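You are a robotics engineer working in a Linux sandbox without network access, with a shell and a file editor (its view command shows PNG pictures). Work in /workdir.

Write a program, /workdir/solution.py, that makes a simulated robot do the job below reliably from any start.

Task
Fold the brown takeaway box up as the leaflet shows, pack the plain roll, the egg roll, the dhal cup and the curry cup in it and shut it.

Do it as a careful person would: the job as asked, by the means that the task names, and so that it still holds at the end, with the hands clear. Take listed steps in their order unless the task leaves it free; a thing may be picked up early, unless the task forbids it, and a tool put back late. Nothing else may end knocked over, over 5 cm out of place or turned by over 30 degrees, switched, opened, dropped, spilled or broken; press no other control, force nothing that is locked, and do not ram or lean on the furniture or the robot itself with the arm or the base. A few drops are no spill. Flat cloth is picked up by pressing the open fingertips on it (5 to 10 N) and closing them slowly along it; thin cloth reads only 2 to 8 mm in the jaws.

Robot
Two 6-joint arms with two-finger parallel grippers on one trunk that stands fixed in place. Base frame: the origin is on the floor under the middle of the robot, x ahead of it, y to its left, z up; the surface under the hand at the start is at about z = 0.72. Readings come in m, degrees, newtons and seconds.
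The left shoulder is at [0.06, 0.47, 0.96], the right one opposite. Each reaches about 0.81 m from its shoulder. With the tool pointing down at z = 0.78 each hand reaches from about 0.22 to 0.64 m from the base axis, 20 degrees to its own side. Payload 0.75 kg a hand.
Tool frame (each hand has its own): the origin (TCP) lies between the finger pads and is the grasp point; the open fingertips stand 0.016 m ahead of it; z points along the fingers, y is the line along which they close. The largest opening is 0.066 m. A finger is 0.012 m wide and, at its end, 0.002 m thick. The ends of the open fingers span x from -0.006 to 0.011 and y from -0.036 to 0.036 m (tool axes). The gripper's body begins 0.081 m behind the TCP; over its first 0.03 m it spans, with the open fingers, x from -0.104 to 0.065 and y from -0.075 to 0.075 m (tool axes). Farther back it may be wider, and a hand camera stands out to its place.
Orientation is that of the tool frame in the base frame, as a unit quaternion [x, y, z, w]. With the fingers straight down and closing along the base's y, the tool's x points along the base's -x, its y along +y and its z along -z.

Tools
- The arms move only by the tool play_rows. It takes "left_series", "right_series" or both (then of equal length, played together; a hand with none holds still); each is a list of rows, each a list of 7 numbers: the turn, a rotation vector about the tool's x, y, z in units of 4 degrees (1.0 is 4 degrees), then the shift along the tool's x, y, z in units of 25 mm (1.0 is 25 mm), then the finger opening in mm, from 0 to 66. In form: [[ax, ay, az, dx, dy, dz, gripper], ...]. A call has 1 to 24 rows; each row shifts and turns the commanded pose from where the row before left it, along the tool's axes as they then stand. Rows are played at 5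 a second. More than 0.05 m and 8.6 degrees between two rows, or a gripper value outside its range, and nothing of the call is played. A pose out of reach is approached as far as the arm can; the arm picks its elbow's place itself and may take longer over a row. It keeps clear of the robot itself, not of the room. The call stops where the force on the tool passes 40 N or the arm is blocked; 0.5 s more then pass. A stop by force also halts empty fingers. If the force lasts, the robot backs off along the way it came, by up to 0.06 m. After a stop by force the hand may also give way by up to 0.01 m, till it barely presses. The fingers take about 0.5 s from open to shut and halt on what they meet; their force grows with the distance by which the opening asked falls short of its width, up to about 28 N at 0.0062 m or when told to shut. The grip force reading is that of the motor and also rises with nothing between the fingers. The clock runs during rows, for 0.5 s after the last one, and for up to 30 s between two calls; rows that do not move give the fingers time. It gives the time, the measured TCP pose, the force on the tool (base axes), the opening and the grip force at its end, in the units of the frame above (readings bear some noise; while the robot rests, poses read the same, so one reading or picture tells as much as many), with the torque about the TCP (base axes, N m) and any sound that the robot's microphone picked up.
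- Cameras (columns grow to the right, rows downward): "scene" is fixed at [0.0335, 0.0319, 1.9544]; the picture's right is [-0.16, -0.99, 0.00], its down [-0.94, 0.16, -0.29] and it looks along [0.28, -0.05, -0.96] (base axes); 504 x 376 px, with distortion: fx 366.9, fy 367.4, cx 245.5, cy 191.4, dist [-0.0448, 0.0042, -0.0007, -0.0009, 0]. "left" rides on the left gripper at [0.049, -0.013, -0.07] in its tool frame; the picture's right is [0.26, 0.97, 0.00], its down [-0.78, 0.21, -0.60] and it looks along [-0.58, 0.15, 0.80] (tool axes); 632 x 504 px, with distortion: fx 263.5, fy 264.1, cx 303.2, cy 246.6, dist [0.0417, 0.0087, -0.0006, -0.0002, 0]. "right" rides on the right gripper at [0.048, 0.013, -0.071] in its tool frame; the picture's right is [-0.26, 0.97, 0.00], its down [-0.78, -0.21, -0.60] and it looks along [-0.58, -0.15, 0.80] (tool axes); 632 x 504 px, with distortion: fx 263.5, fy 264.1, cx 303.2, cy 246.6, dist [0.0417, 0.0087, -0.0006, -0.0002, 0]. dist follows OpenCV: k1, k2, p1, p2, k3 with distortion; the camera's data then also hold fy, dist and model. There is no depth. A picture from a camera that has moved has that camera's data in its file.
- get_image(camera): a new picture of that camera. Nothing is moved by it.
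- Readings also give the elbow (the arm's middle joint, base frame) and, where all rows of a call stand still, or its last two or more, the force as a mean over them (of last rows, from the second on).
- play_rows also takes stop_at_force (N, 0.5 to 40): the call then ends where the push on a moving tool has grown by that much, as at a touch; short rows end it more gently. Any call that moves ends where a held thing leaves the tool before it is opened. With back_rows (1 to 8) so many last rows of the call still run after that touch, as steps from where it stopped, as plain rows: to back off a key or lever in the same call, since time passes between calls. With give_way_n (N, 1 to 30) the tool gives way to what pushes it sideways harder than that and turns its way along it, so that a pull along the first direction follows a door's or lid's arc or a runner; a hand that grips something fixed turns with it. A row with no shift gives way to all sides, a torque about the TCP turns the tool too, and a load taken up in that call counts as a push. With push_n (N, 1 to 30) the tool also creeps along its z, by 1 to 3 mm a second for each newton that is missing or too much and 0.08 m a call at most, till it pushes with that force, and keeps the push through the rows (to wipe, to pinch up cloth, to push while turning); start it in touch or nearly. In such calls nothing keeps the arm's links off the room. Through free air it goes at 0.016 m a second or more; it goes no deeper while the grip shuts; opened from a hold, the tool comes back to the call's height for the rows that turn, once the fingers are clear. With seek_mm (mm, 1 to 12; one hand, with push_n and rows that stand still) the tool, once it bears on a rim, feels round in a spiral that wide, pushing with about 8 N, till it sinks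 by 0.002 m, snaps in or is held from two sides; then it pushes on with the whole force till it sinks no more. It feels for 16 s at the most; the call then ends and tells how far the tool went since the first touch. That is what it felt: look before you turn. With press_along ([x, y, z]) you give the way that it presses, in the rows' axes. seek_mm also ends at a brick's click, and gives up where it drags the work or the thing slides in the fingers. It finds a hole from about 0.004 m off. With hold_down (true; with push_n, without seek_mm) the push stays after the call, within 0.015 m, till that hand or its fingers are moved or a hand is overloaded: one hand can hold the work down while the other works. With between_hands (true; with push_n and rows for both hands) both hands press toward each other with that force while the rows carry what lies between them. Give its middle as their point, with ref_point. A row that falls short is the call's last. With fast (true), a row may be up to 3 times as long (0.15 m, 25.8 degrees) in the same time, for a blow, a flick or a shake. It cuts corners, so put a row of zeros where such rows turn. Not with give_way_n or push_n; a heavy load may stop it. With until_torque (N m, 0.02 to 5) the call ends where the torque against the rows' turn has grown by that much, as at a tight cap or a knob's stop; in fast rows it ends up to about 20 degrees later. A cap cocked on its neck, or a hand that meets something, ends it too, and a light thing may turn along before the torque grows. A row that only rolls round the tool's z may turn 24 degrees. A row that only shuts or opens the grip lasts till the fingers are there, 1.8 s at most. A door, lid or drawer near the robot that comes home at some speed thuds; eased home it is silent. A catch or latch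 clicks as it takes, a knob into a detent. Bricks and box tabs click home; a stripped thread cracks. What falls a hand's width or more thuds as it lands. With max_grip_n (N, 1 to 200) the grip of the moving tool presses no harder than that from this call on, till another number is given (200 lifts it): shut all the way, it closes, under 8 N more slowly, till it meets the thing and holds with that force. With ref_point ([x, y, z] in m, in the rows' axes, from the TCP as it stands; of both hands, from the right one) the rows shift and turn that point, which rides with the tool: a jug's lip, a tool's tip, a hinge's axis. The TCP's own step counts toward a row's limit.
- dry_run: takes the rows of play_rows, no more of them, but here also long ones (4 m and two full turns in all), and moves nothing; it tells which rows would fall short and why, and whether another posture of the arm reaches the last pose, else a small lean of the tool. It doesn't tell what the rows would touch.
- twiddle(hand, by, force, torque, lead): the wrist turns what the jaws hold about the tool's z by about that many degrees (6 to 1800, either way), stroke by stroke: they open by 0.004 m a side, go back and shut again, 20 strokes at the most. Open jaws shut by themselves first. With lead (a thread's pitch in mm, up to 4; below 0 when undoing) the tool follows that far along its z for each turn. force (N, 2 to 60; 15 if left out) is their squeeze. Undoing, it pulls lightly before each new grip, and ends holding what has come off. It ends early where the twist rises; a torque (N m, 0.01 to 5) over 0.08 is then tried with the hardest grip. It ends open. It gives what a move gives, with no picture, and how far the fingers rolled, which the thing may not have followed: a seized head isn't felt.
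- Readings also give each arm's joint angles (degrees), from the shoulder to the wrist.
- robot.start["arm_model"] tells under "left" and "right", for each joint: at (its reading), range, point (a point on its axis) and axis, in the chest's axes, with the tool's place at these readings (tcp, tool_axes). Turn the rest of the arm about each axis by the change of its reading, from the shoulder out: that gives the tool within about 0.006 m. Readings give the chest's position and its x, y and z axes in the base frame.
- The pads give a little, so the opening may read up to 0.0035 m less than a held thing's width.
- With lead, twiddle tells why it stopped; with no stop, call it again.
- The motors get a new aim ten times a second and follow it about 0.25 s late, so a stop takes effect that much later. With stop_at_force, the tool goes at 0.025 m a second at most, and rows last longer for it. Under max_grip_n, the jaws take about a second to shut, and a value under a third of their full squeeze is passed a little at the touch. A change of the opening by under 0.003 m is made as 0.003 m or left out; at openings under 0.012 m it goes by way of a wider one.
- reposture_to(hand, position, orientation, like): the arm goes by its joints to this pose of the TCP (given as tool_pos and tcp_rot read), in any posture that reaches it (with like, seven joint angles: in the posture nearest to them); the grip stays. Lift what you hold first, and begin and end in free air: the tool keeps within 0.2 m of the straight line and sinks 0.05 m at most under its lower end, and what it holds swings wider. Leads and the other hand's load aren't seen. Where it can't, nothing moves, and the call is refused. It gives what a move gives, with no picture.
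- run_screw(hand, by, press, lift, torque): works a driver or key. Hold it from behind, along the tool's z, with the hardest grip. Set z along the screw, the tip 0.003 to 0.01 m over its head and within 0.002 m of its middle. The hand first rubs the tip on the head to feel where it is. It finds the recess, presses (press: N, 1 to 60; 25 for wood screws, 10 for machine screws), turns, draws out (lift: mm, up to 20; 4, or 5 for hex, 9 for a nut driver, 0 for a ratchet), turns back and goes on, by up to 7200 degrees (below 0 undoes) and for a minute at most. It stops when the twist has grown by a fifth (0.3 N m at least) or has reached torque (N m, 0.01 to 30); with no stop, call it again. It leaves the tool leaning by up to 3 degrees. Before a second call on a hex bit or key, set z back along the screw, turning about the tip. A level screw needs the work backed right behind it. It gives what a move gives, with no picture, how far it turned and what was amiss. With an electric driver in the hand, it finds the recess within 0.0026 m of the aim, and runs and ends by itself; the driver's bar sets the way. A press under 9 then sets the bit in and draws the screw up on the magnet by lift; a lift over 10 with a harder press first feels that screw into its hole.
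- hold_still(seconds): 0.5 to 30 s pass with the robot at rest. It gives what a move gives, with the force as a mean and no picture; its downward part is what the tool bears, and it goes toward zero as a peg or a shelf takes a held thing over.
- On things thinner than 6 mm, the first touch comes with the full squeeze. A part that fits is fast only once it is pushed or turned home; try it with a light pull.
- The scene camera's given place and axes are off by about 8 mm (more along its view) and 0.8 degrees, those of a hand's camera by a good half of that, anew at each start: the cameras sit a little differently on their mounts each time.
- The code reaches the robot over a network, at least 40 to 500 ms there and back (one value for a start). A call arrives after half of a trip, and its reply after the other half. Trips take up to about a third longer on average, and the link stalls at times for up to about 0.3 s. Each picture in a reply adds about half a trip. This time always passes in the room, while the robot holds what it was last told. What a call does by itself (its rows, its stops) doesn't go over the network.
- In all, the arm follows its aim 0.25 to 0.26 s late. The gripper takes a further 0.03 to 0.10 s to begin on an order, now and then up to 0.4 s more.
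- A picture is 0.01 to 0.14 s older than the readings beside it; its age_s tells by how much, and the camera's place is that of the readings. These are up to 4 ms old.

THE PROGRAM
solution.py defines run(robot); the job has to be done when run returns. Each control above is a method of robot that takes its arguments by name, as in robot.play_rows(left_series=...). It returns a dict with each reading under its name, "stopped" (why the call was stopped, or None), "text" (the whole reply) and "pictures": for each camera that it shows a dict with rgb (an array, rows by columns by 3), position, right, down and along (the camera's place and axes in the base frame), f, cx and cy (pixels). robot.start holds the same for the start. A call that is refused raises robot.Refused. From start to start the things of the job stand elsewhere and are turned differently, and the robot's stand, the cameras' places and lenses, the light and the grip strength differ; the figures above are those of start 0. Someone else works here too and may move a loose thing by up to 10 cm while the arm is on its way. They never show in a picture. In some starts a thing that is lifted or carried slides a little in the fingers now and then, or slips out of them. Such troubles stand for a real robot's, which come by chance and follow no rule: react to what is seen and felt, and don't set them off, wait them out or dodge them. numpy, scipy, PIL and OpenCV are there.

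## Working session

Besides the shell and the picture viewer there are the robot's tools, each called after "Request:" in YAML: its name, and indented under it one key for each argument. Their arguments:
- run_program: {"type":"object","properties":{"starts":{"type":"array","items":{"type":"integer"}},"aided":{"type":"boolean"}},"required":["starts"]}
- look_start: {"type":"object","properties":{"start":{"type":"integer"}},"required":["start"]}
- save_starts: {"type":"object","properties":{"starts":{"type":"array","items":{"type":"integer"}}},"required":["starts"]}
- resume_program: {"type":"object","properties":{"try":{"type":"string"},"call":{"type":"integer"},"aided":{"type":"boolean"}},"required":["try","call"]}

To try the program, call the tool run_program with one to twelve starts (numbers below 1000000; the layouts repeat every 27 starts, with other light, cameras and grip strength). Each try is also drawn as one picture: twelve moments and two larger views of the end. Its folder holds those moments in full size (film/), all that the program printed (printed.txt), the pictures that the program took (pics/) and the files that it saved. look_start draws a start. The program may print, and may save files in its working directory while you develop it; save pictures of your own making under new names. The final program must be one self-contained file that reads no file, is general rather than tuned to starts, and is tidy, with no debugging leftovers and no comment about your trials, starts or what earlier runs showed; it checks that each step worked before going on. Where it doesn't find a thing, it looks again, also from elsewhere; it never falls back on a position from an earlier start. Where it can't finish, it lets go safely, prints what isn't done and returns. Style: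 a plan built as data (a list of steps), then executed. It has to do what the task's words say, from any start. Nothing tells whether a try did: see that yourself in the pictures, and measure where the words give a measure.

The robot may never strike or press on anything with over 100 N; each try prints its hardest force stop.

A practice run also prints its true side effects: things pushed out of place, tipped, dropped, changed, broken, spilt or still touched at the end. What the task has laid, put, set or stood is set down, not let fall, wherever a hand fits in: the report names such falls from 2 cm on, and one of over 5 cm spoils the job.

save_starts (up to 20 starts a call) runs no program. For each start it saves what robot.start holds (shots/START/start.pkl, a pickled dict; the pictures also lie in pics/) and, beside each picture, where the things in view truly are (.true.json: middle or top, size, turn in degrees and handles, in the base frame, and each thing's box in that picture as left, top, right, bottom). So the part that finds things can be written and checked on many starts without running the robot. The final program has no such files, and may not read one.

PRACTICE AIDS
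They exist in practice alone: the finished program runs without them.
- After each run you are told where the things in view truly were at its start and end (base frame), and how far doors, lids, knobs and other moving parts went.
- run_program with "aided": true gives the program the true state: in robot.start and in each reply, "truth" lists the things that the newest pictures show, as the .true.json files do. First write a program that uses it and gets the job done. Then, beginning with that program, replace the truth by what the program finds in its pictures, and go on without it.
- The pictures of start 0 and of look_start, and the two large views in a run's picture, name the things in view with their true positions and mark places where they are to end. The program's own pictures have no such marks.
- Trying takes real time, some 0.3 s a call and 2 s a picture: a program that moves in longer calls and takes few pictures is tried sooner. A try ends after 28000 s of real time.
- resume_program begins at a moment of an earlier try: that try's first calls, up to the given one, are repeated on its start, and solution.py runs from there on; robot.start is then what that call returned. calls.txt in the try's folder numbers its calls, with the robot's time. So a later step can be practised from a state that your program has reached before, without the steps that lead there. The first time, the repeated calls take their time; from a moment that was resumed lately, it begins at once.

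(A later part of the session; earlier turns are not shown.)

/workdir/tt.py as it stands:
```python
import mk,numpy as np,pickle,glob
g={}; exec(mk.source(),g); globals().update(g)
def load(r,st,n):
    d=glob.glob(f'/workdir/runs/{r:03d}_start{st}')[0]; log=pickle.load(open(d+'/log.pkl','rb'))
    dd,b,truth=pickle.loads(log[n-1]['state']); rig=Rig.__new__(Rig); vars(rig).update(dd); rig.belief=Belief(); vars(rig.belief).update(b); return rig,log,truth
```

```bash
cd /workdir && python3 sm.py 77/18 c312-344 | cut -c1-170;  grep -n "RBE=" runs/077_start13/out.txt | grep -v LOOK | cut -c1-170; grep -n "RBE=" runs/077_start13/out.txt | grep  LOOK | head -12| cut -c1-170
```

```text
#312 travel<sweep_front r -74,-220,142 e-1,2,2 F1,1,2 w66.1/0 |
#313 LOOK r m0.88 at 413,205,0 err 2,-5,-0.6 LFE=89(89)?
#314 sweep_front<roll_over r -66,-202,108 e0,-1,0 F1,2,2 w0.0/26 |
#315 LOOK r m0.81 at 413,205,0 err 2,-5,-0.6 LFE=89(89)?
#316 touch_down<land l -111,9,12 e0,0,0 F-3,2,3 w39.5/0 |
#317 touch_down<land l -110,11,4 e2,1,-1 F-3,1,15 w39.2/0 |
#318 work<pinch_upright l -99,12,4 e-4,1,0 F-9,4,25 w2.8/17 | box=408,210,1 LS=92
#319 sweep_front<roll_over r -70,-195,56 e-2,0,-1 F-3,-4,3 w0.0/26 |
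#320 sweep_front<roll_over r -65,-154,32 e1,1,2 F-4,-5,9 w0.0/26 | FW=41 CC=354,49,734,-32
#321 sweep_front<roll_over r -65,-153,33 e3,-3,-1 F0,-2,0 w0.0/26 |
#322 sweep<sweep_front r -72,-87,66 e-4,-4,-10 F-5,-13,3 w0.0/26 | FW=90 IW=3 RFE=91 WT=6
#323 sweep<sweep_front r -71,-81,72 e-3,0,-3 F-3,-14,6 w0.0/26 | IW=9 WT=14
#324 sweep<sweep_front r -71,-78,71 e-3,1,-5 F-4,-16,6 w0.0/26 | RFE=93 WT=23
#325 sweep<sweep_front r -71,-75,70 e-3,0,-5 F-4,-14,6 w0.0/25 | WT=29
#326 sweep<sweep_front r -71,-74,68 e-3,-1,-6 F-4,-17,10 w0.0/26 | RFE=95 WT=35
#327 sweep<sweep_front r -71,-73,68 e-3,-2,-5 F-4,-18,13 w0.0/26 | WT=42
#328 sweep<sweep_front r -71,-72,67 e-3,-3,-5 F-7,-22,17 w0.0/26 | IW=7 RFE=98 WT=46
#329 sweep<sweep_front r -68,-70,67 e0,-3,-3 F-5,-20,19 w0.0/26 | box=410,212,1 WT=51
#330 sweep<sweep_front r -69,-68,64 e-1,-3,-4 F-6,-19,19 w0.0/25 | RFE=102 RS=83 WT=65
#331 sweep<sweep_front r -68,-67,64 e0,-6,-3 F-8,-24,21 w0.0/26 | box=411,214,2
#332 sweep<sweep_front r -65,-65,63 e3,-7,-2 F-11,-28,25 w0.0/26 | box=413,217,2 WT=68
#333 sweep<sweep_front r -65,-64,64 e3,-7,-1 F-9,-26,22 w0.0/26 |
#334 work<release_upright l -104,14,4 e1,3,0 F3,-1,-1 w24.1/0 | box=414,221,3
#335 leave<release_upright l -104,11,92 e1,1,2 F0,1,-4 w23.8/0 | box=413,223,3
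#336 squeeze_front<roll_over l 28,-38,103 e-2,2,-3 F-5,2,1 w29.7/0 |
#337 LOOK l m0.62 BAD at 411,209,2 err -2,-14,-1.2 LS=80(92) RFE=87(102) LFE=89(90) FW=100(90) WT=71(67) IW=14(5)
#338 work<squeeze_front l 28,-60,77 e-1,0,-1 F-3,2,2 w29.7/0 |
#339 work<squeeze_front l 32,-63,71 e2,-3,5 F-4,3,7 w29.4/0 |
#340 squeeze_front<roll_over l 32,-64,70 e2,-4,4 F0,-1,13 w28.7/0 r -72,-60,75 e-4,-3,-15 F3,5,-4 w0.0/26 | WT=71
#341 squeeze_front<roll_over r -68,-166,245 e1,-3,-11 F5,7,0 w0.0/25 |
#342 work<squeeze_front l 33,-70,49 e3,4,-1 F-3,5,9 w49.7/1 | box=411,228,4 LFE=93 LS=89 RFE=98 RS=89 WT=86
#343 work<squeeze_front l 33,-69,46 e1,-1,3 F3,-7,23 w47.3/1 | IW=12 RFE=96 RS=92 WT=98
#344 work<<lambda> l 33,-68,45 e3,-4,10 F0,-5,27 w46.9/1 |
!! <run_path>.Trouble: the inner wall does not go down
== end (after #344, 1378s) RS=92 LS=90 RFE=95 LFE=92 RBE=90 LBE=88 FW=91 WT=98 IW=14 BW=-0 lid=0 RLW=0 LLW=0 LF=0

121:#117 work<draw l 69,0,12 e0,0,0 F0,1,2 w21.7/2 | RBE=-3 RFE=-3 RS=135 >> stopped in row 16 (left hand): the held thing left the tool; the commanded pose is now the me
123:#119 draw<fold_flap | box=437,283,-1 RBE=-8 RFE=-8 RS=139
124:#120 work<draw l 83,1,2 e-3,1,0 F-6,3,15 w54.6/1 | box=432,284,-1 RBE=0 RFE=0 RS=82
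221:#207 draw_ear<fold_ear l 62,75,2 e-3,-3,0 F-3,3,19 w3.6/13 | RBE=95 RS=90
223:#209 draw_ear<fold_ear l 75,89,3 e0,-3,0 F1,-3,-4 w36.6/0 | box=416,284,44 RBE=52 RS=82
232:#218 draw_ear<fold_ear l 64,47,2 e-1,-3,1 F-3,1,17 w1.9/33 | RBE=133
234:#220 draw_ear<fold_ear l 63,68,4 e-1,0,1 F2,-5,-4 w41.3/0 | box=419,283,43 RBE=78
244:#229 draw_ear<fold_ear l -75,115,-12 e-15,35,-14 F-12,20,17 w31.3/13 | box=386,271,779,32,50 LBE=53 LS=92 RBE=37 RS=80
246:#231 draw_ear<fold_ear l -74,98,0 e-3,4,-3 F1,-4,-3 w40.0/0 | box=414,300,773,50,35 LBE=35 RBE=58 RS=76
504:#478 tilt_back l 4,56,198 e0,0,0 F2,3,7 w23.6/33 | box=473,364,836,-3,61 BW=7 RBE=60 >> stopped in row 23 (left hand): the force on the tool passed its limit at 40 N 
517:== end (after #487, 1961s) RS=89 LS=89 RFE=90 LFE=90 RBE=61 LBE=84 FW=90 WT=84 IW=96 BW=7 lid=19 RLW=93 LLW=97 LF=51
225:#211 LOOK l m0.82 at 414,286,44 err -2,2,0.1 RS=80(82) RBE=52(52)
236:#222 LOOK l m0.88 at 418,285,44 err -1,2,0.8 RS=78(80) RBE=78(78)
248:#233 LOOK l m0.91 at 423,301,44 err 3,3,1.6 LS=79(81) RBE=78(58) LBE=28(28)
250:#235 LOOK l m0.92 at 423,302,44 err 3,4,1.6 RBE=78(58)
258:#243 LOOK l m0.85 at 426,294,43 err 2,4,1.2 LS=79(81) RBE=77(58) LBE=67(66)
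260:#245 LOOK l m0.86 at 426,294,43 err 2,4,1.2 RBE=76(58)
268:#253 LOOK l m0.86 at 422,284,44 err 2,4,0.6 LS=71(73) RBE=75(58) LBE=86(85)
271:#255 LOOK l m0.97 at 422,283,43 err 2,3,0.5 RBE=75(58)
276:#260 LOOK l m0.95 at 462,283,-0 err 4,2,0.7 RBE=75(59)
280:#263 LOOK l m0.87 at 460,283,0 err 2,2,1.0 RBE=75(59)
286:#269 LOOK l m0.94 at 461,283,-0 err 1,3,0.6 LS=83(81) RBE=75(59)?
288:#271 LOOK l m0.71 at 463,283,-0 err 3,3,0.7 RBE=72(59) LBE=85(85)
```

```bash
cd /workdir && python3 ov.py 3 0.67 77/17:264 77/17:264t 77/17:266 77/17:275 77/17:275t 77/17:277
```

```text
77/17:264 m0.88 185 front wall=55(39)
77/17:264t m0.86 201
77/17:266 m0.92 92 front wall=56(39)
77/17:275 m0.61 290 front wall=56(39)
77/17:275t m0.87 287
77/17:277 m0.76 148 front wall=54(39)
```

View /workdir/v/a.png

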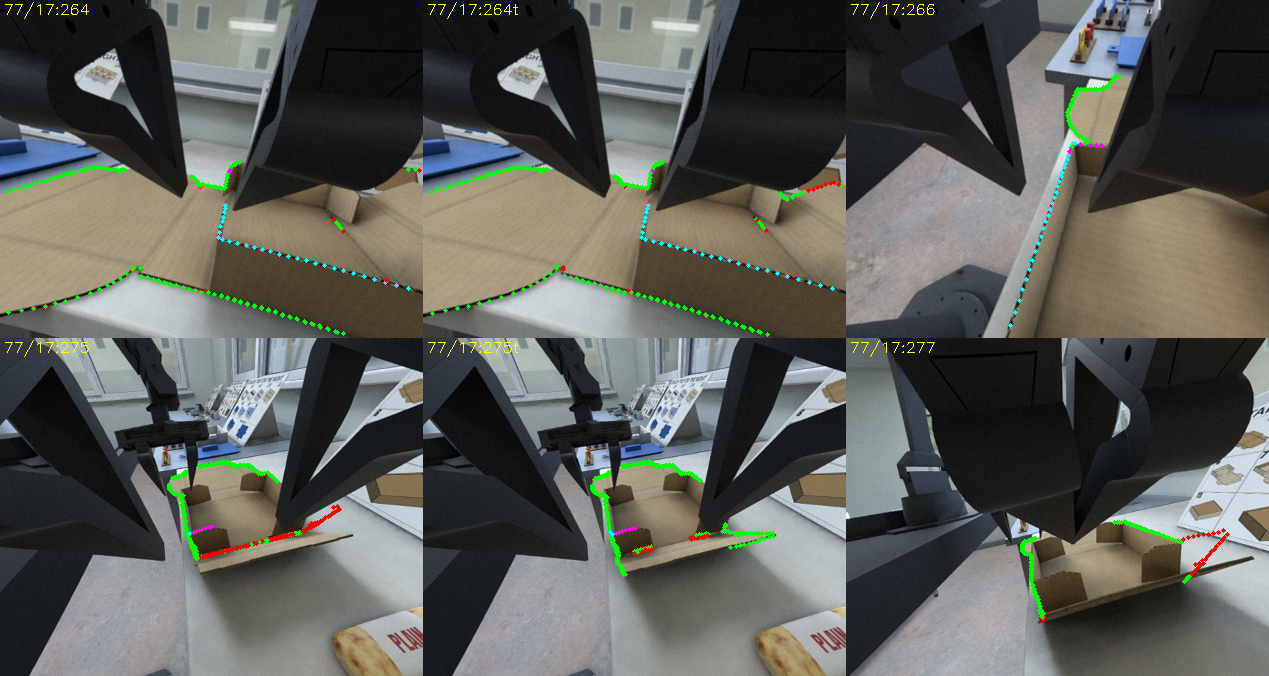

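```bash
cd /workdir && for s in 7 0 10 22 13; do echo "-- $s"; python3 sm.py 77/$s s13-13 'travel|touch_down|LOOK r|^#[0-9]* sweep_front' | awk '/sweep<sweep/{n++; if(n%3!=0) next} {print}' | cut -c1-150 | head -14; done
```

```text
-- 7
== 13 fold the wall top and the inner wall over (after #308, 1218s)
#310 LOOK l m0.94 at 413,199,0 err 5,6,1.1 LFE=88(87)?
#317 work<pinch_upright l -102,12,5 e-6,1,1 F-12,8,30 w2.6/20 | box=404,193,-1 LS=92
#323 sweep<sweep_front r -73,-72,79 e-5,7,3 F-4,-14,3 w0.0/14 | WT=19
#326 sweep<sweep_front r -72,-67,75 e-4,5,2 F-2,-10,8 w0.0/15 | WT=32
#329 sweep<sweep_front r -72,-61,70 e-4,4,1 F-1,-7,10 w0.0/14 | IW=12 RFE=100 WT=52
#332 sweep<sweep_front r -72,-57,64 e-4,1,-1 F-4,-13,12 w0.0/14 |
#333 work<release_upright l -108,9,6 e-3,-1,1 F2,-1,-1 w24.0/0 | RS=85 WT=70
#334 leave<release_upright l -110,10,90 e-4,0,2 F0,1,-4 w24.3/0 |
#335 squeeze_front<roll_over l 25,-39,106 e-5,1,0 F-6,1,3 w30.4/0 | WT=72
#336 LOOK l m0.92 at 404,202,-1 err -2,8,0.4 RS=82(85) LS=81(92) RFE=87(103) LFE=88(90)? FW=90(90) WT=72(72)? IW=13(13)?
#337 work<squeeze_front l 23,-61,79 e-2,0,0 F-5,2,2 w30.4/0 | box=406,195,-1 IW=12
#338 work<squeeze_front l 33,-58,70 e3,2,4 F-6,3,6 w30.1/0 | WT=75
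#339 squeeze_front<roll_over l 33,-58,66 e3,2,0 F-4,1,10 w28.2/0 r -65,-57,86 e-3,2,-4 F5,7,-4 w0.0/15 | IW=18 RS=87 WT=77
-- 0
== 13 fold the wall top and the inner wall over (after #283, 1277s)
#286 LOOK l m0.91 at 415,218,1 err 3,4,0.6 RFE=86(86) LFE=100(88)
#289 work<pinch_upright l 94,0,4 e-1,0,2 F2,0,11 w2.2/17 | box=410,215,1 RS=92
#290 work<release_upright l 103,-1,3 e-2,-1,1 F-8,4,11 w24.2/1 | RS=83
#291 leave<release_upright l 103,-2,84 e-3,-2,-3 F-1,0,-4 w23.8/0 | box=411,213,0
#292 LOOK l m0.72 at 424,218,1 err 13,5,0.5 RS=95(83) LFE=100(88)
#295 LOOK l m0.75 at 423,215,1 err 12,2,0.7 RS=95(83) LS=79(82) LFE=100(88)
#302 work<pinch_upright l -103,10,6 e-7,0,2 F-11,5,26 w2.6/28 | box=408,213,0 LS=92
#308 sweep<sweep_front r -86,-68,79 e-18,11,3 F-5,-11,4 w0.0/20 | IW=10 WT=13
#311 sweep<sweep_front r -86,-62,75 e-18,9,1 F-4,-8,6 w0.0/20 | WT=25
#314 sweep<sweep_front r -85,-57,70 e-17,8,2 F-4,-6,11 w0.0/20 | RFE=94 WT=42
#317 sweep<sweep_front r -86,-52,62 e-18,5,-3 F-2,-4,10 w0.0/21 |
#318 work<release_upright l -104,9,7 e2,-2,3 F3,-1,-4 w23.5/0 | box=413,211,0 WT=69
#319 leave<release_upright l -107,12,89 e-1,1,1 F1,0,-4 w23.5/0 | RS=85
-- 10
== 13 fold the wall top and the inner wall over (after #290, 1197s)
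#292 LOOK l m0.86 at 413,203,1 err 0,-2,-0.3 RFE=85(85)? LFE=86(86)?
#299 work<pinch_upright l -101,10,3 e-6,-1,-1 F-7,3,22 w2.5/21 | box=407,205,0 LFE=89 LS=92
#305 sweep<sweep_front r -75,-72,79 e-7,7,3 F-4,-13,5 w0.0/16 | IW=12 WT=15
#308 sweep<sweep_front r -75,-64,75 e-7,7,2 F-2,-10,8 w0.0/17 | WT=29
#311 sweep<sweep_front r -74,-60,71 e-6,5,2 F-3,-10,14 w0.0/17 | IW=14 RFE=97 WT=44
#314 sweep<sweep_front r -75,-56,63 e-7,2,-2 F-2,-7,10 w0.0/16 |
#315 work<release_upright l -109,10,4 e-4,-1,0 F2,-2,-3 w24.3/0 | IW=14
#316 leave<release_upright l -107,7,89 e-2,-3,0 F0,0,-5 w24.4/0 | WT=68
#317 squeeze_front<roll_over l 27,-42,103 e-3,-2,-3 F-6,2,2 w30.4/0 |
#318 LOOK l m0.86 at 410,204,0 err 2,0,0.4 LS=82(92) RFE=86(99) LFE=86(90)? FW=90(90) WT=68(68)? IW=13(14)?
#319 work<squeeze_front l 26,-65,76 e-1,-1,-1 F-3,2,1 w30.4/0 |
#320 work<squeeze_front l 31,-61,69 e1,-1,3 F0,0,5 w29.9/0 | IW=16 WT=74
#321 squeeze_front<roll_over l 28,-56,60 e-2,4,-6 F0,-1,6 w29.4/0 r -70,-56,86 e-6,2,-3 F6,9,-4 w0.0/16 | box=407,207,0 IW=20 LS=90 RS=89 WT=82
-- 22
== 13 fold the wall top and the inner wall over (after #264, 1208s)
#266 LOOK l m0.90 at 412,197,0 err -4,2,0.4 RFE=87(87)? LFE=88(87)? LBE=88(82)
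#273 work<pinch_upright l -101,10,3 e-6,0,-1 F-8,5,24 w2.3/28 | box=411,195,0 LS=92
#279 sweep<sweep_front r -74,-73,78 e-6,5,2 F-2,-11,4 w0.0/19 | WT=18
#282 sweep<sweep_front r -73,-67,74 e-5,4,1 F-2,-10,7 w0.0/20 | WT=32
#285 sweep<sweep_front r -73,-62,69 e-5,3,0 F-1,-7,12 w0.0/20 | box=413,194,0 IW=13 RFE=98 WT=49
#288 sweep<sweep_front r -73,-58,61 e-5,0,-3 F-4,-10,10 w0.0/20 |
#289 work<release_upright l -108,9,4 e-2,-2,0 F4,-2,-3 w23.8/0 | WT=71
#290 leave<release_upright l -107,9,92 e-2,-1,3 F0,1,-3 w23.8/0 |
#291 squeeze_front<roll_over l 25,-38,104 e-5,2,-2 F-4,2,2 w29.9/0 |
#292 LOOK l m0.97 at 405,197,0 err -9,3,1.0 LS=85(92) RFE=89(98) LFE=88(90)? LBE=87(82) FW=91(90) WT=71(72)? IW=13(18)?
#293 work<squeeze_front l 23,-60,77 e-2,0,-1 F-6,3,3 w29.9/0 |
#294 work<squeeze_front l 33,-58,67 e3,2,1 F-6,3,4 w29.9/0 | RS=86 WT=74
#295 squeeze_front<roll_over l 34,-58,64 e4,2,-2 F-2,0,8 w29.0/0 r -66,-57,83 e-4,0,-7 F4,6,-5 w0.0/20 | WT=76
-- 13
== 13 fold the wall top and the inner wall over (after #287, 1175s)
#289 LOOK l m0.98 at 462,211,0 err 2,2,0.4 RFE=86(85)?
#292 work<pinch_upright l 96,-2,2 e0,3,-2 F8,-3,11 w2.2/33 | RFE=89 RS=92
#293 work<release_upright l 103,-3,2 e-2,2,-1 F-9,4,5 w24.3/1 | box=457,210,-1 RFE=86 RS=82
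#294 leave<release_upright l 104,-2,86 e-1,2,-3 F-1,-1,-4 w24.1/0 |
#295 LOOK l m0.98 at 459,212,0 err 2,2,1.1 RS=83(82) RFE=86(86)
#297 LOOK l m0.95 at 459,213,0 err 2,3,1.0
#305 work<pinch_upright l -100,12,2 e-5,2,-1 F-8,3,24 w2.5/22 | box=453,210,-1 LS=92
#311 sweep<sweep_front r -75,-72,78 e-7,7,2 F-5,-16,3 w0.0/24 | WT=19
#314 sweep<sweep_front r -74,-66,74 e-6,6,1 F-3,-12,7 w0.0/23 | WT=34
#317 sweep<sweep_front r -74,-60,69 e-6,5,0 F-1,-10,10 w0.0/24 | WT=54
#320 sweep<sweep_front r -74,-56,63 e-6,2,-2 F-5,-14,11 w0.0/24 |
#321 work<release_upright l -107,12,3 e-2,2,-1 F2,1,0 w23.6/0 | box=455,210,-1 WT=71
#322 leave<release_upright l -105,12,90 e0,2,1 F0,2,-4 w23.8/0 |
```

```bash
cd /workdir && python3 sm.py 77/13 c130-147 | cut -c1-170; for s in 0 7 10 17 18 22; do echo $s; grep -E "draw_ear.*box=" runs/077_start$s/out.txt | cut -c1-130 | grep -oE "^#[0-9]+|box=[-0-9,]+" | tr '\n' ' '; echo; done
```

```text
#130 LOOK l m0.97 at 460,283,0 err 2,4,0.4
== 6 fold the right front ear in (after #130, 535s)
#131 travel<draw_ear l 44,-66,84 e-2,3,-3 F-8,4,1 w65.8/0 |
#132 travel<draw_ear l 87,-84,76 e0,1,-1 F1,-1,1 w65.8/0 |
#133 LOOK l m0.99 at 460,285,1 err 2,6,0.5
#134 draw_ear l 88,-87,64 e0,0,0 F2,-1,1 w65.8/0 |
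#135 touch_down<draw_ear l 90,-87,14 e1,0,0 F2,-1,2 w65.8/0 |
#136 touch_down<draw_ear l 86,-87,4 e-2,0,0 F-1,1,18 w65.5/0 |
#137 draw_ear l 52,-80,2 e-4,-1,0 F3,-3,11 w2.7/9 | RFE=88 RS=90
#138 draw_ear |
#139 draw_ear l 64,-97,2 e-5,-2,-1 F-8,4,6 w42.8/0 | box=444,258,19 RFE=50 RS=82 DC=413,27,734,9
#140 draw_ear l 65,-97,80 e-4,-3,-3 F0,0,-4 w42.6/0 | box=438,253,760,27,21 RFE=40 RS=76
#141 LOOK l m0.00 BAD at 465,286,2 err 27,33,-25.3 RS=79(76) RFE=38(40)
#141 LOOK l m0.00 BAD at 474,285,3 err 36,32,-24.1 RS=78(76) RFE=38(40)
#142 travel<draw_ear l -50,36,230 e-1,0,0 F7,-4,0 w65.5/0 | box=432,249,27 RFE=38
#143 LOOK l m0.12 BAD at 444,234,17 err 12,-15,-9.9 RS=77(76) RFE=42(38)
#143 LOOK l m0.13 BAD at 444,234,17 err 12,-15,-9.9 RS=77(76) RFE=42(38)
fold the right front ear in: the box does not show as it should
#144 let_go<recover l -50,36,229 e-1,1,0 F6,-4,-1 w65.5/0 |
#145 let_go<recover r -141,-863,258 e-2,1,1 F1,0,0 w66.0/0 |
#146 travel<park l -129,296,257 e0,0,0 F5,1,2 w65.5/0 |
#147 LOOK s m0.97 at 433,255,28 err 1,6,0.6 RS=78(76) RFE=41(38)?
== 6 fold the right front ear in (after #147, 595s)
0
#133 box=408,317,-14 #134 box=411,314,-15 #136 box=412,312,-14 #146 box=416,315,-15 #154 box=424,320,-21 #156 box=428,323,-21 #164 box=439,357,-3 #165 box=435,355,-2 #166 box=437,355,-2 #176 box=434,355,-2 #178 box=436,356,-2 #186 box=430,362,1 #196 box=431,359,1 #198 box=431,355,0 #206 box=431,359,1 #208 box=435,353,0 #216 box=437,352,4 #218 box=441,349,4 #225 box=441,347,4 #226 box=438,345,2 #228 box=442,339,2 #236 box=437,335,-2 #238 box=438,331,-2 #246 box=429,326,-7 #248 box=432,325,-6 
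7
#160 box=422,245,-8 #162 box=422,247,-8 #173 box=425,248,-8 #181 box=432,254,-14 #183 box=434,256,-14 #191 box=448,281,-2 #192 box=445,279,-1 #193 box=447,275,-1 #201 box=443,279,0 #203 box=442,281,0 #211 box=438,285,2 #213 box=435,286,2 #221 box=437,286,2 #223 box=436,282,2 #231 box=436,285,2 #233 box=441,280,2 #241 box=443,280,2 #242 box=440,283,3 #244 box=446,279,2 #253 box=443,278,1 #255 box=448,272,1 #263 box=442,268,-3 #265 box=442,264,-3 #273 box=439,261,-6 #275 box=437,259,-6 
10
#152 box=410,244,-2 #163 box=415,247,-4 #165 box=418,248,-4 #173 box=424,252,-10 #175 box=429,255,-9 #183 box=432,260,-5 #193 box=426,266,-2 #203 box=419,273,1 #215 box=418,267,0 #223 box=417,270,1 #225 box=420,265,0 #233 box=417,264,-1 #235 box=419,257,-1 #243 box=415,256,-4 #244 box=413,255,-4 #245 box=413,252,-4 #253 box=403,243,-10 #255 box=404,240,-10 
17
#142 box=402,258,-7 #143 box=404,256,-7 #155 box=407,257,-6 #165 box=410,260,-6 #173 box=421,285,3 #174 box=418,281,4 #175 box=420,278,4 #183 box=416,281,4 #185 box=418,281,4 #193 box=416,282,4 #205 box=416,279,4 #225 box=418,271,4 #234 box=417,271,2 #235 box=415,265,3 #243 box=413,263,2 #244 box=411,261,0 #245 box=412,257,1 
18
#133 box=402,290,-8 #146 box=405,291,-7 #154 box=403,291,-8 #155 box=405,292,-9 #156 box=408,295,-9 #164 box=417,324,2 #165 box=412,319,4 #166 box=417,316,4 #174 box=412,321,4 #176 box=415,319,4 #184 box=410,321,3 #185 box=409,322,7 #194 box=410,319,7 #196 box=410,317,7 #204 box=409,319,7 #206 box=412,316,7 #226 box=413,314,5 #228 box=416,307,6 #236 box=414,304,3 #238 box=412,298,3 #247 box=412,296,722,1,1 #248 box=413,294,2 
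22
#132 box=425,254,-8 #143 box=425,252,-8 #145 box=428,255,-7 #153 box=431,260,-12 #155 box=434,262,-12 #163 box=437,300,6 #164 box=436,298,6 #165 box=440,291,4 #175 box=438,292,4 #177 box=437,295,3 #178 box=438,293,3 #185 box=433,298,7 #197 box=433,295,6 #205 box=432,298,6 #207 box=435,295,6 #215 box=433,296,5 #217 box=438,290,6 #225 box=435,289,5 #227 box=434,284,5 #235 box=428,279,0 #237 box=427,275,1 
```

```bash
cd /workdir && cat src/c_blank.py | cut -c1-200 | head -40; python3 sm.py 77/22 c159-167 | cut -c1-150; python3 sm.py 77/10 c180-187 | cut -c1-150;  python3 sm.py 77/0 c162-167 | cut -c1-150
```

```text
# ---------------------------------------------------------------- the box

# The box's frame lies in the middle of its floor, halfway through the card: x toward the right side,
# y toward the lid, z up. Outlines are those of the flat blank, in mm, anticlockwise, each beginning
# with its crease.
CARD = 0.003
HALF_WIDTH, HALF_DEPTH, WALL = 0.0965, 0.0815, 0.0533


def mirrored(outline):
    return [(-x, y) for x, y in outline[1::-1] + outline[:1:-1]]


SIDE = [(96.5, 81.5), (96.5, -81.5), (100, -78.2), (148, -78.2), (149.8, -78.2), (149.8, 78.2), (148, 78.2), (100, 78.2)]
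FRONT_EAR = [(148, -78.2), (99.7, -78.2), (99.7, -137), (138, -137), (148, -119)]
BACK_EAR = [(99.7, 78.2), (148, 78.2), (148, 119), (138, 137), (99.7, 137)]
WING = [(92, 280), (92, 141), (106, 146), (116, 153.5), (124, 163), (131, 175), (137, 189), (137, 263)]
PANELS = {
    "floor": (None, [(-96.5, -81.5), (96.5, -81.5), (96.5, 81.5), (-96.5, 81.5)]),
    "right side": ("floor", SIDE),
    "left side": ("floor", mirrored(SIDE)),
    "right front ear": ("right side", FRONT_EAR),
    "left front ear": ("left side", mirrored(FRONT_EAR)),
    "right back ear": ("right side", BACK_EAR),
    "left back ear": ("left side", mirrored(BACK_EAR)),
    "front wall": ("floor", [(98, -81.5), (-98, -81.5), (-98, -134.8), (98, -134.8)]),
    "wall top": ("front wall", [(94, -134.8), (-94, -134.8), (-94, -141.5), (94, -141.5)]),
    "inner wall": ("wall top", [(94, -141.5), (-94, -141.5), (-92, -191.5), (-70, -191.5), (-69, -194), (-37, -194),
                                (-36, -191.5), (36, -191.5), (37, -194), (69, -194), (70, -191.5), (92, -191.5)]),
    "back wall": ("floor", [(-98, 81.5), (98, 81.5), (98, 134.8), (-98, 134.8)]),
    "lid": ("back wall", [(-92, 134.8), (92, 134.8), (92, 287.6), (-92, 287.6)]),
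    "right lid wing": ("lid", WING),
    "left lid wing": ("lid", mirrored(WING)),
    "lid flap": ("lid", [(-87, 287.6), (87, 287.6), (75, 332), (-75, 332)]),
}
OUTLINES = {name: np.c_[np.array(outline) / 1000, np.zeros(len(outline))] for name, (_, outline) in PANELS.items()}
CREASES = list(PANELS)[1:]
SLOTS = [np.array([(x0, -72.8, 0), (x1, -72.8, 0), (x1, -77.2, 0), (x0, -77.2, 0)]) / 1000
#159 LOOK l m0.75 at 431,265,-12 err -4,3,0.2 LFE=-1(-7) LBE=0(-7)
#160 draw_ear l -86,-86,64 e1,0,0 F0,-1,3 w66.1/0 |
#161 touch_down<draw_ear l -89,-87,14 e0,0,0 F0,0,3 w66.1/0 |
#162 touch_down<draw_ear l -87,-88,4 e1,-1,-1 F-3,1,12 w65.8/0 |
#163 draw_ear l -59,-74,1 e-2,5,-1 F3,-2,6 w17.7/0 | box=437,300,6 LFE=46 LS=92
#164 draw_ear | box=436,298,6 LFE=71
#165 draw_ear l -69,-91,3 e0,4,0 F4,-1,0 w42.6/0 | box=440,291,4 LFE=37 LS=85
#166 draw_ear l -69,-95,84 e0,0,2 F0,1,-4 w42.6/0 |
#167 LOOK l m0.15 BAD at 440,280,-10 err 0,-11,-14.4 LS=88(85) LFE=53(37) LBE=0(-7)
#167 LOOK l m0.26 BAD at 449,286,-3 err 9,-5,-7.1 LS=77(85) LFE=42(37) LBE=0(-7)
#180 draw_ear l -86,-86,67 e1,0,1 F-4,3,1 w66.0/0 |
#181 touch_down<draw_ear l -88,-85,11 e0,1,0 F-3,3,2 w66.0/0 |
#182 touch_down<draw_ear l -88,-88,4 e-1,-1,0 F0,2,16 w65.8/0 |
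#183 draw_ear l -56,-80,1 e0,-1,0 F2,-2,7 w2.6/10 | box=432,260,-5 LFE=84 LS=91
#184 draw_ear |
#185 draw_ear l -69,-94,3 e0,0,0 F3,-1,-3 w43.2/0 | LFE=45 LS=81
#186 draw_ear l -66,-99,85 e3,-4,2 F0,1,-3 w43.2/0 |
#187 LOOK l m0.99 at 435,259,-6 err 2,-2,-0.6 LS=80(81) LFE=45(45)
#162 touch_down<draw_ear l -89,-85,13 e0,0,0 F-3,0,3 w66.0/0 |
#163 touch_down<draw_ear l -87,-86,4 e1,1,-1 F1,0,15 w65.8/0 |
#164 draw_ear l -57,-79,2 e-1,-1,0 F3,-2,6 w25.7/0 | box=439,357,-3 LFE=37 LS=93
#165 draw_ear | box=435,355,-2 LFE=71 LS=90
#166 draw_ear l -69,-93,2 e0,1,0 F3,-1,-4 w42.9/0 | box=437,355,-2 LFE=36 LS=82
#167 draw_ear l -68,-94,85 e1,0,2 F0,1,-3 w42.9/0 |
```

```bash
cd /workdir && python3 sm.py 77/0 c489-511 | cut -c1-170; echo; python3 sm.py 77/10 c484-643 'travel|^#[0-9]* (take|lower|release|carry)' | grep -E "FOOD|==|LOOK" | cut -c1-120; echo;  python3 sm.py 77/22 c452-595 | grep -E "FOOD|==|LOOK" | cut -c1-120; cat src/e_find.py
```

```text
#489 LOOK l m0.80 at 419,292,1 err -1,-1,-0.1 RBE=88(88)? LBE=87(86)? BW=33(35) lid=0(-0)
== 21 look for the food (after #489, 2132s)
#490 travel<park l -82,293,256 e1,1,0 F6,2,1 w65.8/0 |
#491 travel<seek_food r 0,-402,221 e0,0,-5 F-7,-7,-3 w65.8/0 |
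#492 FOOD plain roll m0.15 at 624,78,5 err 5,3,-1
#492 FOOD egg roll m0.19 at 475,-30,103 err 5,3,-0
#492 FOOD dhal cup m0.53 at 460,56,0 err 4,2,-0
#492 FOOD curry cup m0.24 at 321,37,0 err 6,3,-0
#493 travel<park r -103,-866,267 e0,1,4 F4,-1,1 w65.8/0 |
#494 travel<seek_food l -6,-208,189 e-7,1,-5 F-7,9,-2 w65.8/0 |
#495 FOOD dhal cup m0.08 at 453,53,0 err -3,-1,-0
== 22 pack the plain roll (after #495, 2155s)
#496 travel<take l 198,-203,70 e-1,1,-2 F-2,2,1 w65.8/0 |
#497 FOOD plain roll m0.20 at 618,70,6 err -1,-5,0
#498 take<carry l 192,-219,40 e-1,-2,1 F-4,2,3 w57.6/0 | PR=574,-13,733,4
#499 take<carry l 198,-209,11 e2,4,-1 F-9,4,4 w57.9/1 |
#500 take<carry l 199,-209,8 e3,3,-3 F0,0,0 w0.0/14 |
#501 release<take l 199,-205,71 e3,8,-8 F5,-2,-3 w66.0/0 |
#502 travel<take l 196,-211,78 e0,0,0 F1,-1,2 w66.0/0 |
#503 FOOD plain roll m0.42 at 578,85,168 err 4,98,-16
#504 travel<park l -31,281,259 e3,8,4 F5,1,1 w66.0/0 |
#505 travel<park l -80,298,262 e2,4,3 F5,2,1 w66.0/0 |
#506 travel<seek_food r 2,-404,222 e1,-1,-5 F-7,-7,-3 w65.8/0 |
#507 FOOD plain roll m0.12 at 577,-10,3 err 3,3,-1
#508 travel<park r -107,-866,266 e-1,1,6 F4,-1,1 w65.8/0 |
pack the plain roll: no hand reaches the plain roll
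#509 let_go<recover l -82,298,261 e0,5,2 F2,2,0 w66.0/0 |
#510 let_go<recover r -107,-866,265 e-2,1,6 F5,-1,1 w65.8/0 |
#511 LOOK s m0.98 at 421,293,1 err 1,0,0.2 RBE=88(88)? LBE=87(86)? RLW=97(93)
== 22 pack the plain roll (after #511, 2193s)
!! <run_path>.Trouble: no hand reaches the plain roll
== end (after #511, 2194s) RS=89 LS=89 RFE=90 LFE=90 RBE=88 LBE=86 FW=90 WT=83 IW=96 BW=35 lid=-0 RLW=93 LLW=97 LF=53


#484 LOOK l m0.76 at 425,212,-0 err 0,-3,0.5 RBE=77(84)? LBE=87(86)? BW=33(37) lid=11(8)
== 21 look for the food (after #484, 2001s)
#487 FOOD plain roll m0.37 at 415,-34,14 err -177,75,-58
#487 FOOD egg roll m0.32 at 435,-120,13 err 0,3,0
#487 FOOD dhal cup m0.10 at 342,-14,0 err -1,3,0
#487 FOOD curry cup m0.57 at 283,155,0 err -64,270,-0
#490 FOOD plain roll m0.15 at 596,-112,72 err 4,-3,-0
#490 FOOD egg roll m0.30 at 437,-124,13 err 2,-1,-0
#490 FOOD curry cup m0.57 at 555,120,0 err 208,235,-0
#492 FOOD curry cup m0.45 at 326,82,0 err -21,197,-0
#495 FOOD curry cup m0.58 at 207,60,0 err -140,175,-0
#497 FOOD curry cup m0.60 at 431,39,0 err 84,154,-0
#500 FOOD curry cup m0.57 at 607,339,0 err 260,454,-0
== 22 pack the plain roll (after #500, 2044s)
#504 FOOD plain roll m0.26 at 592,-104,70 err 0,5,-2
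#512 FOOD plain roll m0.46 at 283,143,93 err -314,237,21
#515 FOOD plain roll m0.15 at 601,-96,72 err 4,-2,-0
#519 FOOD plain roll m0.30 at 581,-31,155 err -16,63,83
#521 FOOD plain roll m0.77 at 604,83,72 err 7,177,0
#523 FOOD plain roll m0.40 at 415,-32,12 err -182,62,-60
#526 FOOD plain roll m0.15 at 601,-97,72 err 4,-3,-0
#530 FOOD plain roll m0.24 at 598,-90,70 err 1,4,-2
#539 FOOD plain roll m0.22 at 459,43,90 err 1,5,0
#544 FOOD plain roll m0.18 at 458,36,89 err 0,-2,-1
#550 LOOK l m1.00 at 425,212,-0 err 0,-3,0.5 RBE=77(84)? LBE=87(86)? BW=33(37)
#555 FOOD plain roll m0.23 at 480,217,0 err 0,1,0
== 23 pack the egg roll (after #555, 2194s)
#559 FOOD egg roll m0.27 at 434,-117,12 err -1,6,-1
#568 FOOD egg roll m0.23 at 419,19,2 err 0,5,2
#573 FOOD egg roll m0.24 at 421,14,-1 err 2,0,-1
#579 LOOK l m0.95 at 426,217,-0 err -3,2,0.6 RBE=77(84)? LBE=87(86)?
#584 FOOD egg roll m0.50 at 421,150,100 err 49,-70,-79
#588 FOOD egg roll m0.43 at 379,72,32 err 7,-148,32
#591 FOOD egg roll m0.44 at 599,110,71 err 227,-110,72
#593 FOOD egg roll m0.17 at 371,217,1 err -1,-3,2
== 24 pack the dhal cup (after #593, 2298s)
#596 FOOD dhal cup m0.08 at 342,-19,0 err -1,-2,0
#603 LOOK l m0.78 at 423,214,-0 err -1,0,0.5 RBE=77(84)? LBE=87(86)?
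#608 FOOD dhal cup m0.17 at 421,185,0 err 1,1,-0
== 25 pack the curry cup (after #608, 2339s)
#611 FOOD curry cup m0.57 at 286,164,0 err -61,279,-0
#614 FOOD curry cup m0.57 at 375,-38,0 err 28,77,-0
#616 FOOD curry cup m0.45 at 323,80,0 err -24,195,-0
#619 FOOD curry cup m0.58 at 204,56,0 err -143,171,-0
#621 FOOD curry cup m0.58 at 537,19,0 err 190,134,-0
#624 FOOD curry cup m0.57 at 605,345,0 err 258,460,-0
#628 LOOK s m0.97 at 424,206,-2 err 1,-4,0.5 RBE=77(84)? LBE=87(86)? BW=31(37) lid=13(8)
== 25 pack the curry cup (after #628, 2381s)
#630 FOOD curry cup m0.57 at 284,156,0 err -63,271,-0
#633 FOOD curry cup m0.57 at 556,124,0 err 209,239,-0
#635 FOOD curry cup m0.45 at 323,75,0 err -24,190,-0
#638 FOOD curry cup m0.58 at 201,61,0 err -146,176,-0
#640 FOOD curry cup m0.58 at 425,29,0 err 78,144,-0
#643 FOOD curry cup m0.50 at 348,270,0 err 1,385,-0
== end (after #643, 2415s) RS=89 LS=89 RFE=90 LFE=90 RBE=84 LBE=86 FW=90 WT=80 IW=99 BW=37 lid=8 RLW=96 LLW=96 LF=54

#452 LOOK l m0.79 at 413,206,1 err -3,3,0.8 RBE=78(84)? LBE=87(86)? BW=32(36) lid=11(9)
== 21 look for the food (after #452, 2052s)
#455 FOOD plain roll m0.19 at 537,-60,86 err -3,5,1
#455 FOOD egg roll m0.18 at 550,-127,93 err -3,4,0
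#455 FOOD dhal cup m0.07 at 374,-48,0 err -3,4,-0
#455 FOOD curry cup m0.15 at 434,-138,0 err -3,4,0
== 22 pack the plain roll (after #456, 2068s)
#459 FOOD plain roll m0.18 at 537,-61,88 err -3,4,3
#468 FOOD plain roll m0.17 at 442,47,122 err -4,5,2
#473 FOOD plain roll m0.13 at 445,43,122 err -1,1,2
#479 LOOK l m0.93 at 413,206,1 err -3,3,0.7 RBE=78(84)? LBE=87(86)? BW=32(36)
#484 FOOD plain roll m0.20 at 464,215,1 err -3,3,1
== 23 pack the egg roll (after #484, 2148s)
#489 FOOD egg roll m0.13 at 549,-127,93 err -4,4,-0
#498 FOOD egg roll m0.13 at 400,23,90 err -5,3,0
#503 FOOD egg roll m0.16 at 402,22,90 err -3,2,0
#509 LOOK l m0.95 at 415,206,1 err -3,3,0.8 RBE=78(84)? LBE=87(86)? BW=32(36)
#514 FOOD egg roll m0.26 at 362,211,2 err -3,2,2
== 24 pack the dhal cup (after #514, 2237s)
#517 FOOD dhal cup m0.09 at 376,-51,0 err -1,1,-0
#523 LOOK l m0.73 at 413,205,1 err -4,2,0.8 RBE=78(84)? LBE=87(86)? lid=13(9)
#528 FOOD dhal cup m0.20 at 414,177,0 err -2,3,0
== 25 pack the curry cup (after #528, 2284s)
#531 FOOD curry cup m0.22 at 434,-138,0 err -3,4,0
#540 FOOD curry cup m0.15 at 339,-41,0 err -4,2,0
#545 FOOD curry cup m0.15 at 342,-43,0 err -1,0,0
#552 LOOK l m0.72 at 411,201,0 err -4,5,1.0 RBE=78(84)? LBE=87(86)? lid=13(9) LF=53(53)?
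#557 FOOD curry cup m0.32 at 411,230,0 err -3,5,0
#560 FOOD curry cup m0.57 at 597,-156,0 err 183,-381,0
#563 FOOD curry cup m0.45 at 411,230,0 err -3,5,0
#565 FOOD curry cup m0.33 at 412,229,0 err -2,4,0
#568 FOOD curry cup m0.32 at 413,233,0 err -1,8,0
#570 FOOD curry cup m0.46 at 471,76,0 err 57,-149,0
#573 FOOD curry cup m0.33 at 413,229,0 err -1,4,0
#577 LOOK s m0.27 BAD at 532,1,-105 err 117,-195,-104.2 RBE=78(84) LBE=87(86) LF=53(53)
#577 LOOK s m0.14 BAD at 401,219,60 err -14,23,61.3 RBE=78(84) LBE=87(86) LF=53(53)
#579 LOOK l m0.86 at 414,194,-0 err -1,-2,1.0 RBE=78(84)? LBE=87(86)? LF=49(53)
== 25 pack the curry cup (after #579, 2418s)
#582 FOOD curry cup m0.57 at 603,-162,0 err 189,-387,0
#585 FOOD curry cup m0.44 at 412,226,0 err -2,1,0
#587 FOOD curry cup m0.32 at 415,227,0 err 1,2,0
#590 FOOD curry cup m0.34 at 413,232,0 err -1,7,0
#592 FOOD curry cup m0.58 at 545,2,0 err 131,-223,0
#595 FOOD curry cup m0.33 at 414,225,0 err 0,0,0
== end (after #595, 2457s) RS=89 LS=89 RFE=90 LFE=90 RBE=84 LBE=86 FW=90 WT=80 IW=100 BW=35 lid=9 RLW=95 LLW=97 LF=53


# ---------------------------------------------------------------- finding things by their colours

# Colours are warmth and redness beyond those of the table.
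WHITE, BROWN, CRUST, YELLOW, RED = (-0.01, 0.0), (0.16, 0.04), (0.205, 0.06), (0.45, 0.07), (0.19, 0.15)
FOOD = {"plain roll": WHITE, "egg roll": YELLOW, "dhal cup": CRUST, "curry cup": RED}
ROLL, CUP = np.array([0.042, 0.115, 0.027]), np.array([0.051, 0.051, 0.028])
FARTHEST = 0.67  # no hand reaches things that lie farther ahead


def grid(xs, ys):
    return np.stack(np.meshgrid(xs, ys, indexing="ij"), axis=-1)


def food_marks(name, ground):
    """Points of a thing on ground of that colour, the colours that may show at them, and how much they count. A roll lies along y."""
    x, y = grid(*[np.arange(-0.068, 0.0681, 0.002)] * 2).reshape(-1, 2).T
    if "cup" in name:
        r, points = np.hypot(x, y), np.c_[x, y, np.full(len(x), CUP[2])]
        return [(points[r < 0.0175], [WHITE], 0.3), (points[(r > 0.0185) & (r < 0.0252)], [FOOD[name]], 0.5),
                (points[(r > 0.028) & (r < 0.035)], [ground, BROWN], 0.2)]
    points = np.c_[x, y, ROLL[2] / 2 * (1 + np.sqrt(np.maximum(0, 1 - (x / 0.021) ** 2 - (y / 0.0575) ** 8)))]
    beyond = np.maximum(np.abs(x) - 0.021, np.abs(y) - 0.0575)
    lettered = (np.abs(x) < 0.007) & (np.abs(y) < 0.018)
    return [(points[(beyond < 0) & (np.abs(y) < 0.025) & ~lettered], [FOOD[name]], 0.3),
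            (points[(beyond < -0.001) & (y > 0.027)], [CRUST], 0.225), (points[(beyond < -0.001) & (y < -0.027)], [CRUST], 0.225),
            (points[(beyond > 0.002) & (beyond < 0.009)], [ground], 0.25)]


def box_marks(angles, eye):
    """The same for the box at these fold angles; the eye is given in the box's frame."""
    frames, flat = panel_frames(angles), grid(np.arange(-0.15, 0.15, 0.005), np.arange(-0.2, 0.34, 0.005)).reshape(-1, 2)
    flat = np.c_[flat, np.zeros(len(flat))]
    card = np.vstack([apply(frames[name], flat[covers(name, flat[:, :2])]) for name in PANELS])
    around = np.vstack([posed(frames, EDGE_PANEL, EDGE_POINT + EDGE_OUT * step) for step in (0.006, 0.012, 0.018)])
    return [(card, [BROWN], 0.5), (around[np.isinf(first_hit(frames, eye, around - eye))], [WHITE], 0.5)]


class TopView:
    """A square of the table in a picture, as seen from above, with a margin around it."""

    def __init__(self, picture, eye, centre, reach, step=0.0025, height=0.0, margin=0.0):
        self.picture, self.eye, self.step, self.level = picture, eye, step, TABLE + height
        steps = np.arange(-reach - margin, reach + margin + 1e-6, step)
        self.places = grid(centre[0] + steps, centre[1] + steps)
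        self.beyond = np.abs(grid(steps, steps)).max(axis=2) > reach
        self.pixels, self.shown = self.trace(self.places)
        self.colours, self.bright = np.dstack([picture.warmth, picture.redness]), None
        pixels, shown = self.trace(grid(np.arange(0.3, 0.7, 0.005), np.arange(-0.22, 0.55, 0.005)))
        seen = sample(self.colours, pixels)[shown]
        if len(seen):
            low, high = np.percentile(seen[:, 0], (10, 40))
            self.colours = self.colours - np.median(seen[(seen[:, 0] >= low) & (seen[:, 0] <= high)], axis=0).astype(np.float32)

    def trace(self, places):
        """The pixels of these places, and which of them show."""
        points = apply(inverse(self.eye), np.dstack([places, np.full(places.shape[:2], self.level)]))
        pixels = self.picture.project(points)
        return pixels, self.picture.inside(pixels) & (points[..., 2] > 0.03) & (sample(self.picture.hidden, pixels) < 0.01)

    def unlike(self, colours):
        """For each pixel of the picture, how far it is from these colours, from 0 to 1."""
        def far(colour):
            shade = 0 if self.bright is None or colour not in (BROWN, CRUST) else self.bright - (colour == CRUST)
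            return (((self.colours - colour) / (max(0.15, colour[0] / 2), 0.085)) ** 2).sum(axis=2) + shade ** 2

        return np.where(self.picture.hidden > 0, 0.5, np.minimum(np.min([far(colour) for colour in colours], axis=0), 1)).astype(np.float32)

    def find(self, marks, yaws, floor=0.0):
        """The frame at which the marks fit best, and their misfit from 0 to 1."""
        maps = [self.unlike(colours) for _, colours, _ in marks]
        flat = [np.where(self.shown, sample(image, self.pixels), 0.5).astype(np.float32) - 0.5 for image in maps]
        middle, eye = np.r_[self.places.mean(axis=(0, 1)), TABLE + floor], self.eye[:3, 3]
        half = int(max(np.linalg.norm(points, axis=1).max() for points, _, _ in marks) / self.step * 1.5)
        best = (np.inf,)
        for yaw in yaws:
            misfit = 1.0 * self.beyond
            for (points, _, weight), image in zip(marks, flat):
                rays = apply(on_table(*middle[:2], yaw, middle[2]), points) - eye
                cells = (eye + rays * (self.level - eye[2]) / rays[:, 2:] - middle)[:, :2] / self.step
                kernel = np.zeros((2 * half + 1, 2 * half + 1), np.float32)
                np.add.at(kernel, tuple(np.clip(np.round(cells).astype(int) + half, 0, 2 * half).T), weight / len(points))
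                misfit = misfit + cv2.filter2D(image, -1, kernel, borderType=cv2.BORDER_CONSTANT)
            best = min(best, (misfit.min(), *self.places.reshape(-1, 2)[misfit.argmin()], yaw))

        def misfits(place):
            T = inverse(self.eye) @ on_table(*place, TABLE + floor)
            groups = [self.picture.project(apply(T, points)) for points, _, _ in marks]
            return [np.where(self.picture.inside(pixels), sample(image, pixels[None])[0], 0.5).mean() for pixels, image in zip(groups, maps)]

        def misfit(place):
            return np.dot(misfits(place), [weight for _, _, weight in marks])

        place, moves = np.array(best[1:]), np.diag([1, 1, 1000 * (len(yaws) > 1)])
        for size in np.repeat([0.003, 0.0015, 0.0007, 0.0003], 4):
            place = min(place + size * np.vstack([np.zeros(3), moves, -moves]), key=misfit)
        return on_table(*place, TABLE + floor), max(misfit(place), max(misfits(place)) - 0.35)


def find_food(picture, eye, name, centre, reach, box):
    """Where a thing shows best that near a place, on the table or in the box, and its misfit."""
    view, yaws = TopView(picture, eye, centre, reach, height=0.022, margin=0.07), range(0, 180, 10) if "roll" in name else [0]
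    outside = (np.abs((view.places - box[:2, 3]) @ box[:2, :2]) - (HALF_WIDTH, HALF_DEPTH)).max(axis=2)
    beyond, found = view.beyond | (view.places[..., 0] > FARTHEST), [(box, 1.0)]
    view.beyond = beyond | (outside < 0.015)
    if not view.beyond.all():
        found.append(view.find(food_marks(name, WHITE), yaws))
    view.beyond, floor = beyond | (outside > -0.015), view.shown & (outside < -0.01)
    if floor.any() and not view.beyond.all():  # in the box, crust differs from card only by its brightness
        dim = np.percentile(sample(picture.grey, view.pixels)[floor], 25)
        view.bright = np.clip(np.log((picture.grey + 5) / (dim + 5)) / 0.4 - 0.5, 0, 1)
        found.append(view.find(food_marks(name, BROWN), yaws, CARD))

    def dull(T):
        """Whether what is taken for a white label is no brighter than the ground."""
        label, *_, ground = [np.median(sample(picture.grey, picture.project(apply(inverse(eye) @ T, points))[None])) for points, _, _ in food_marks(name, WHITE)]
        return name != "egg roll" and label < 1.08 * ground

    return min([(T, misfit + 0.12 * dull(T)) for T, misfit in found], key=lambda fit: fit[1])


def near_edge(picture, eye):
    """How far ahead of the robot the table begins."""
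    view = TopView(picture, eye, (0.42, 0.2), 0.235)
    shade = np.log(sample(picture.grey, view.pixels) + 10)
    bare = view.shown & (sample(view.colours[..., 0], view.pixels) < 0.08)
    steps = (np.clip((shade[6:] - shade[:-6]) / 0.15, 0, 1) * bare[6:]).sum(axis=1) / (bare[6:].sum(axis=1) + 20)
    steps = steps[:len(steps) // 2]
    return view.places[3 + np.flatnonzero(steps > 0.7 * steps.max())[-1], 0, 0] - 0.005
```

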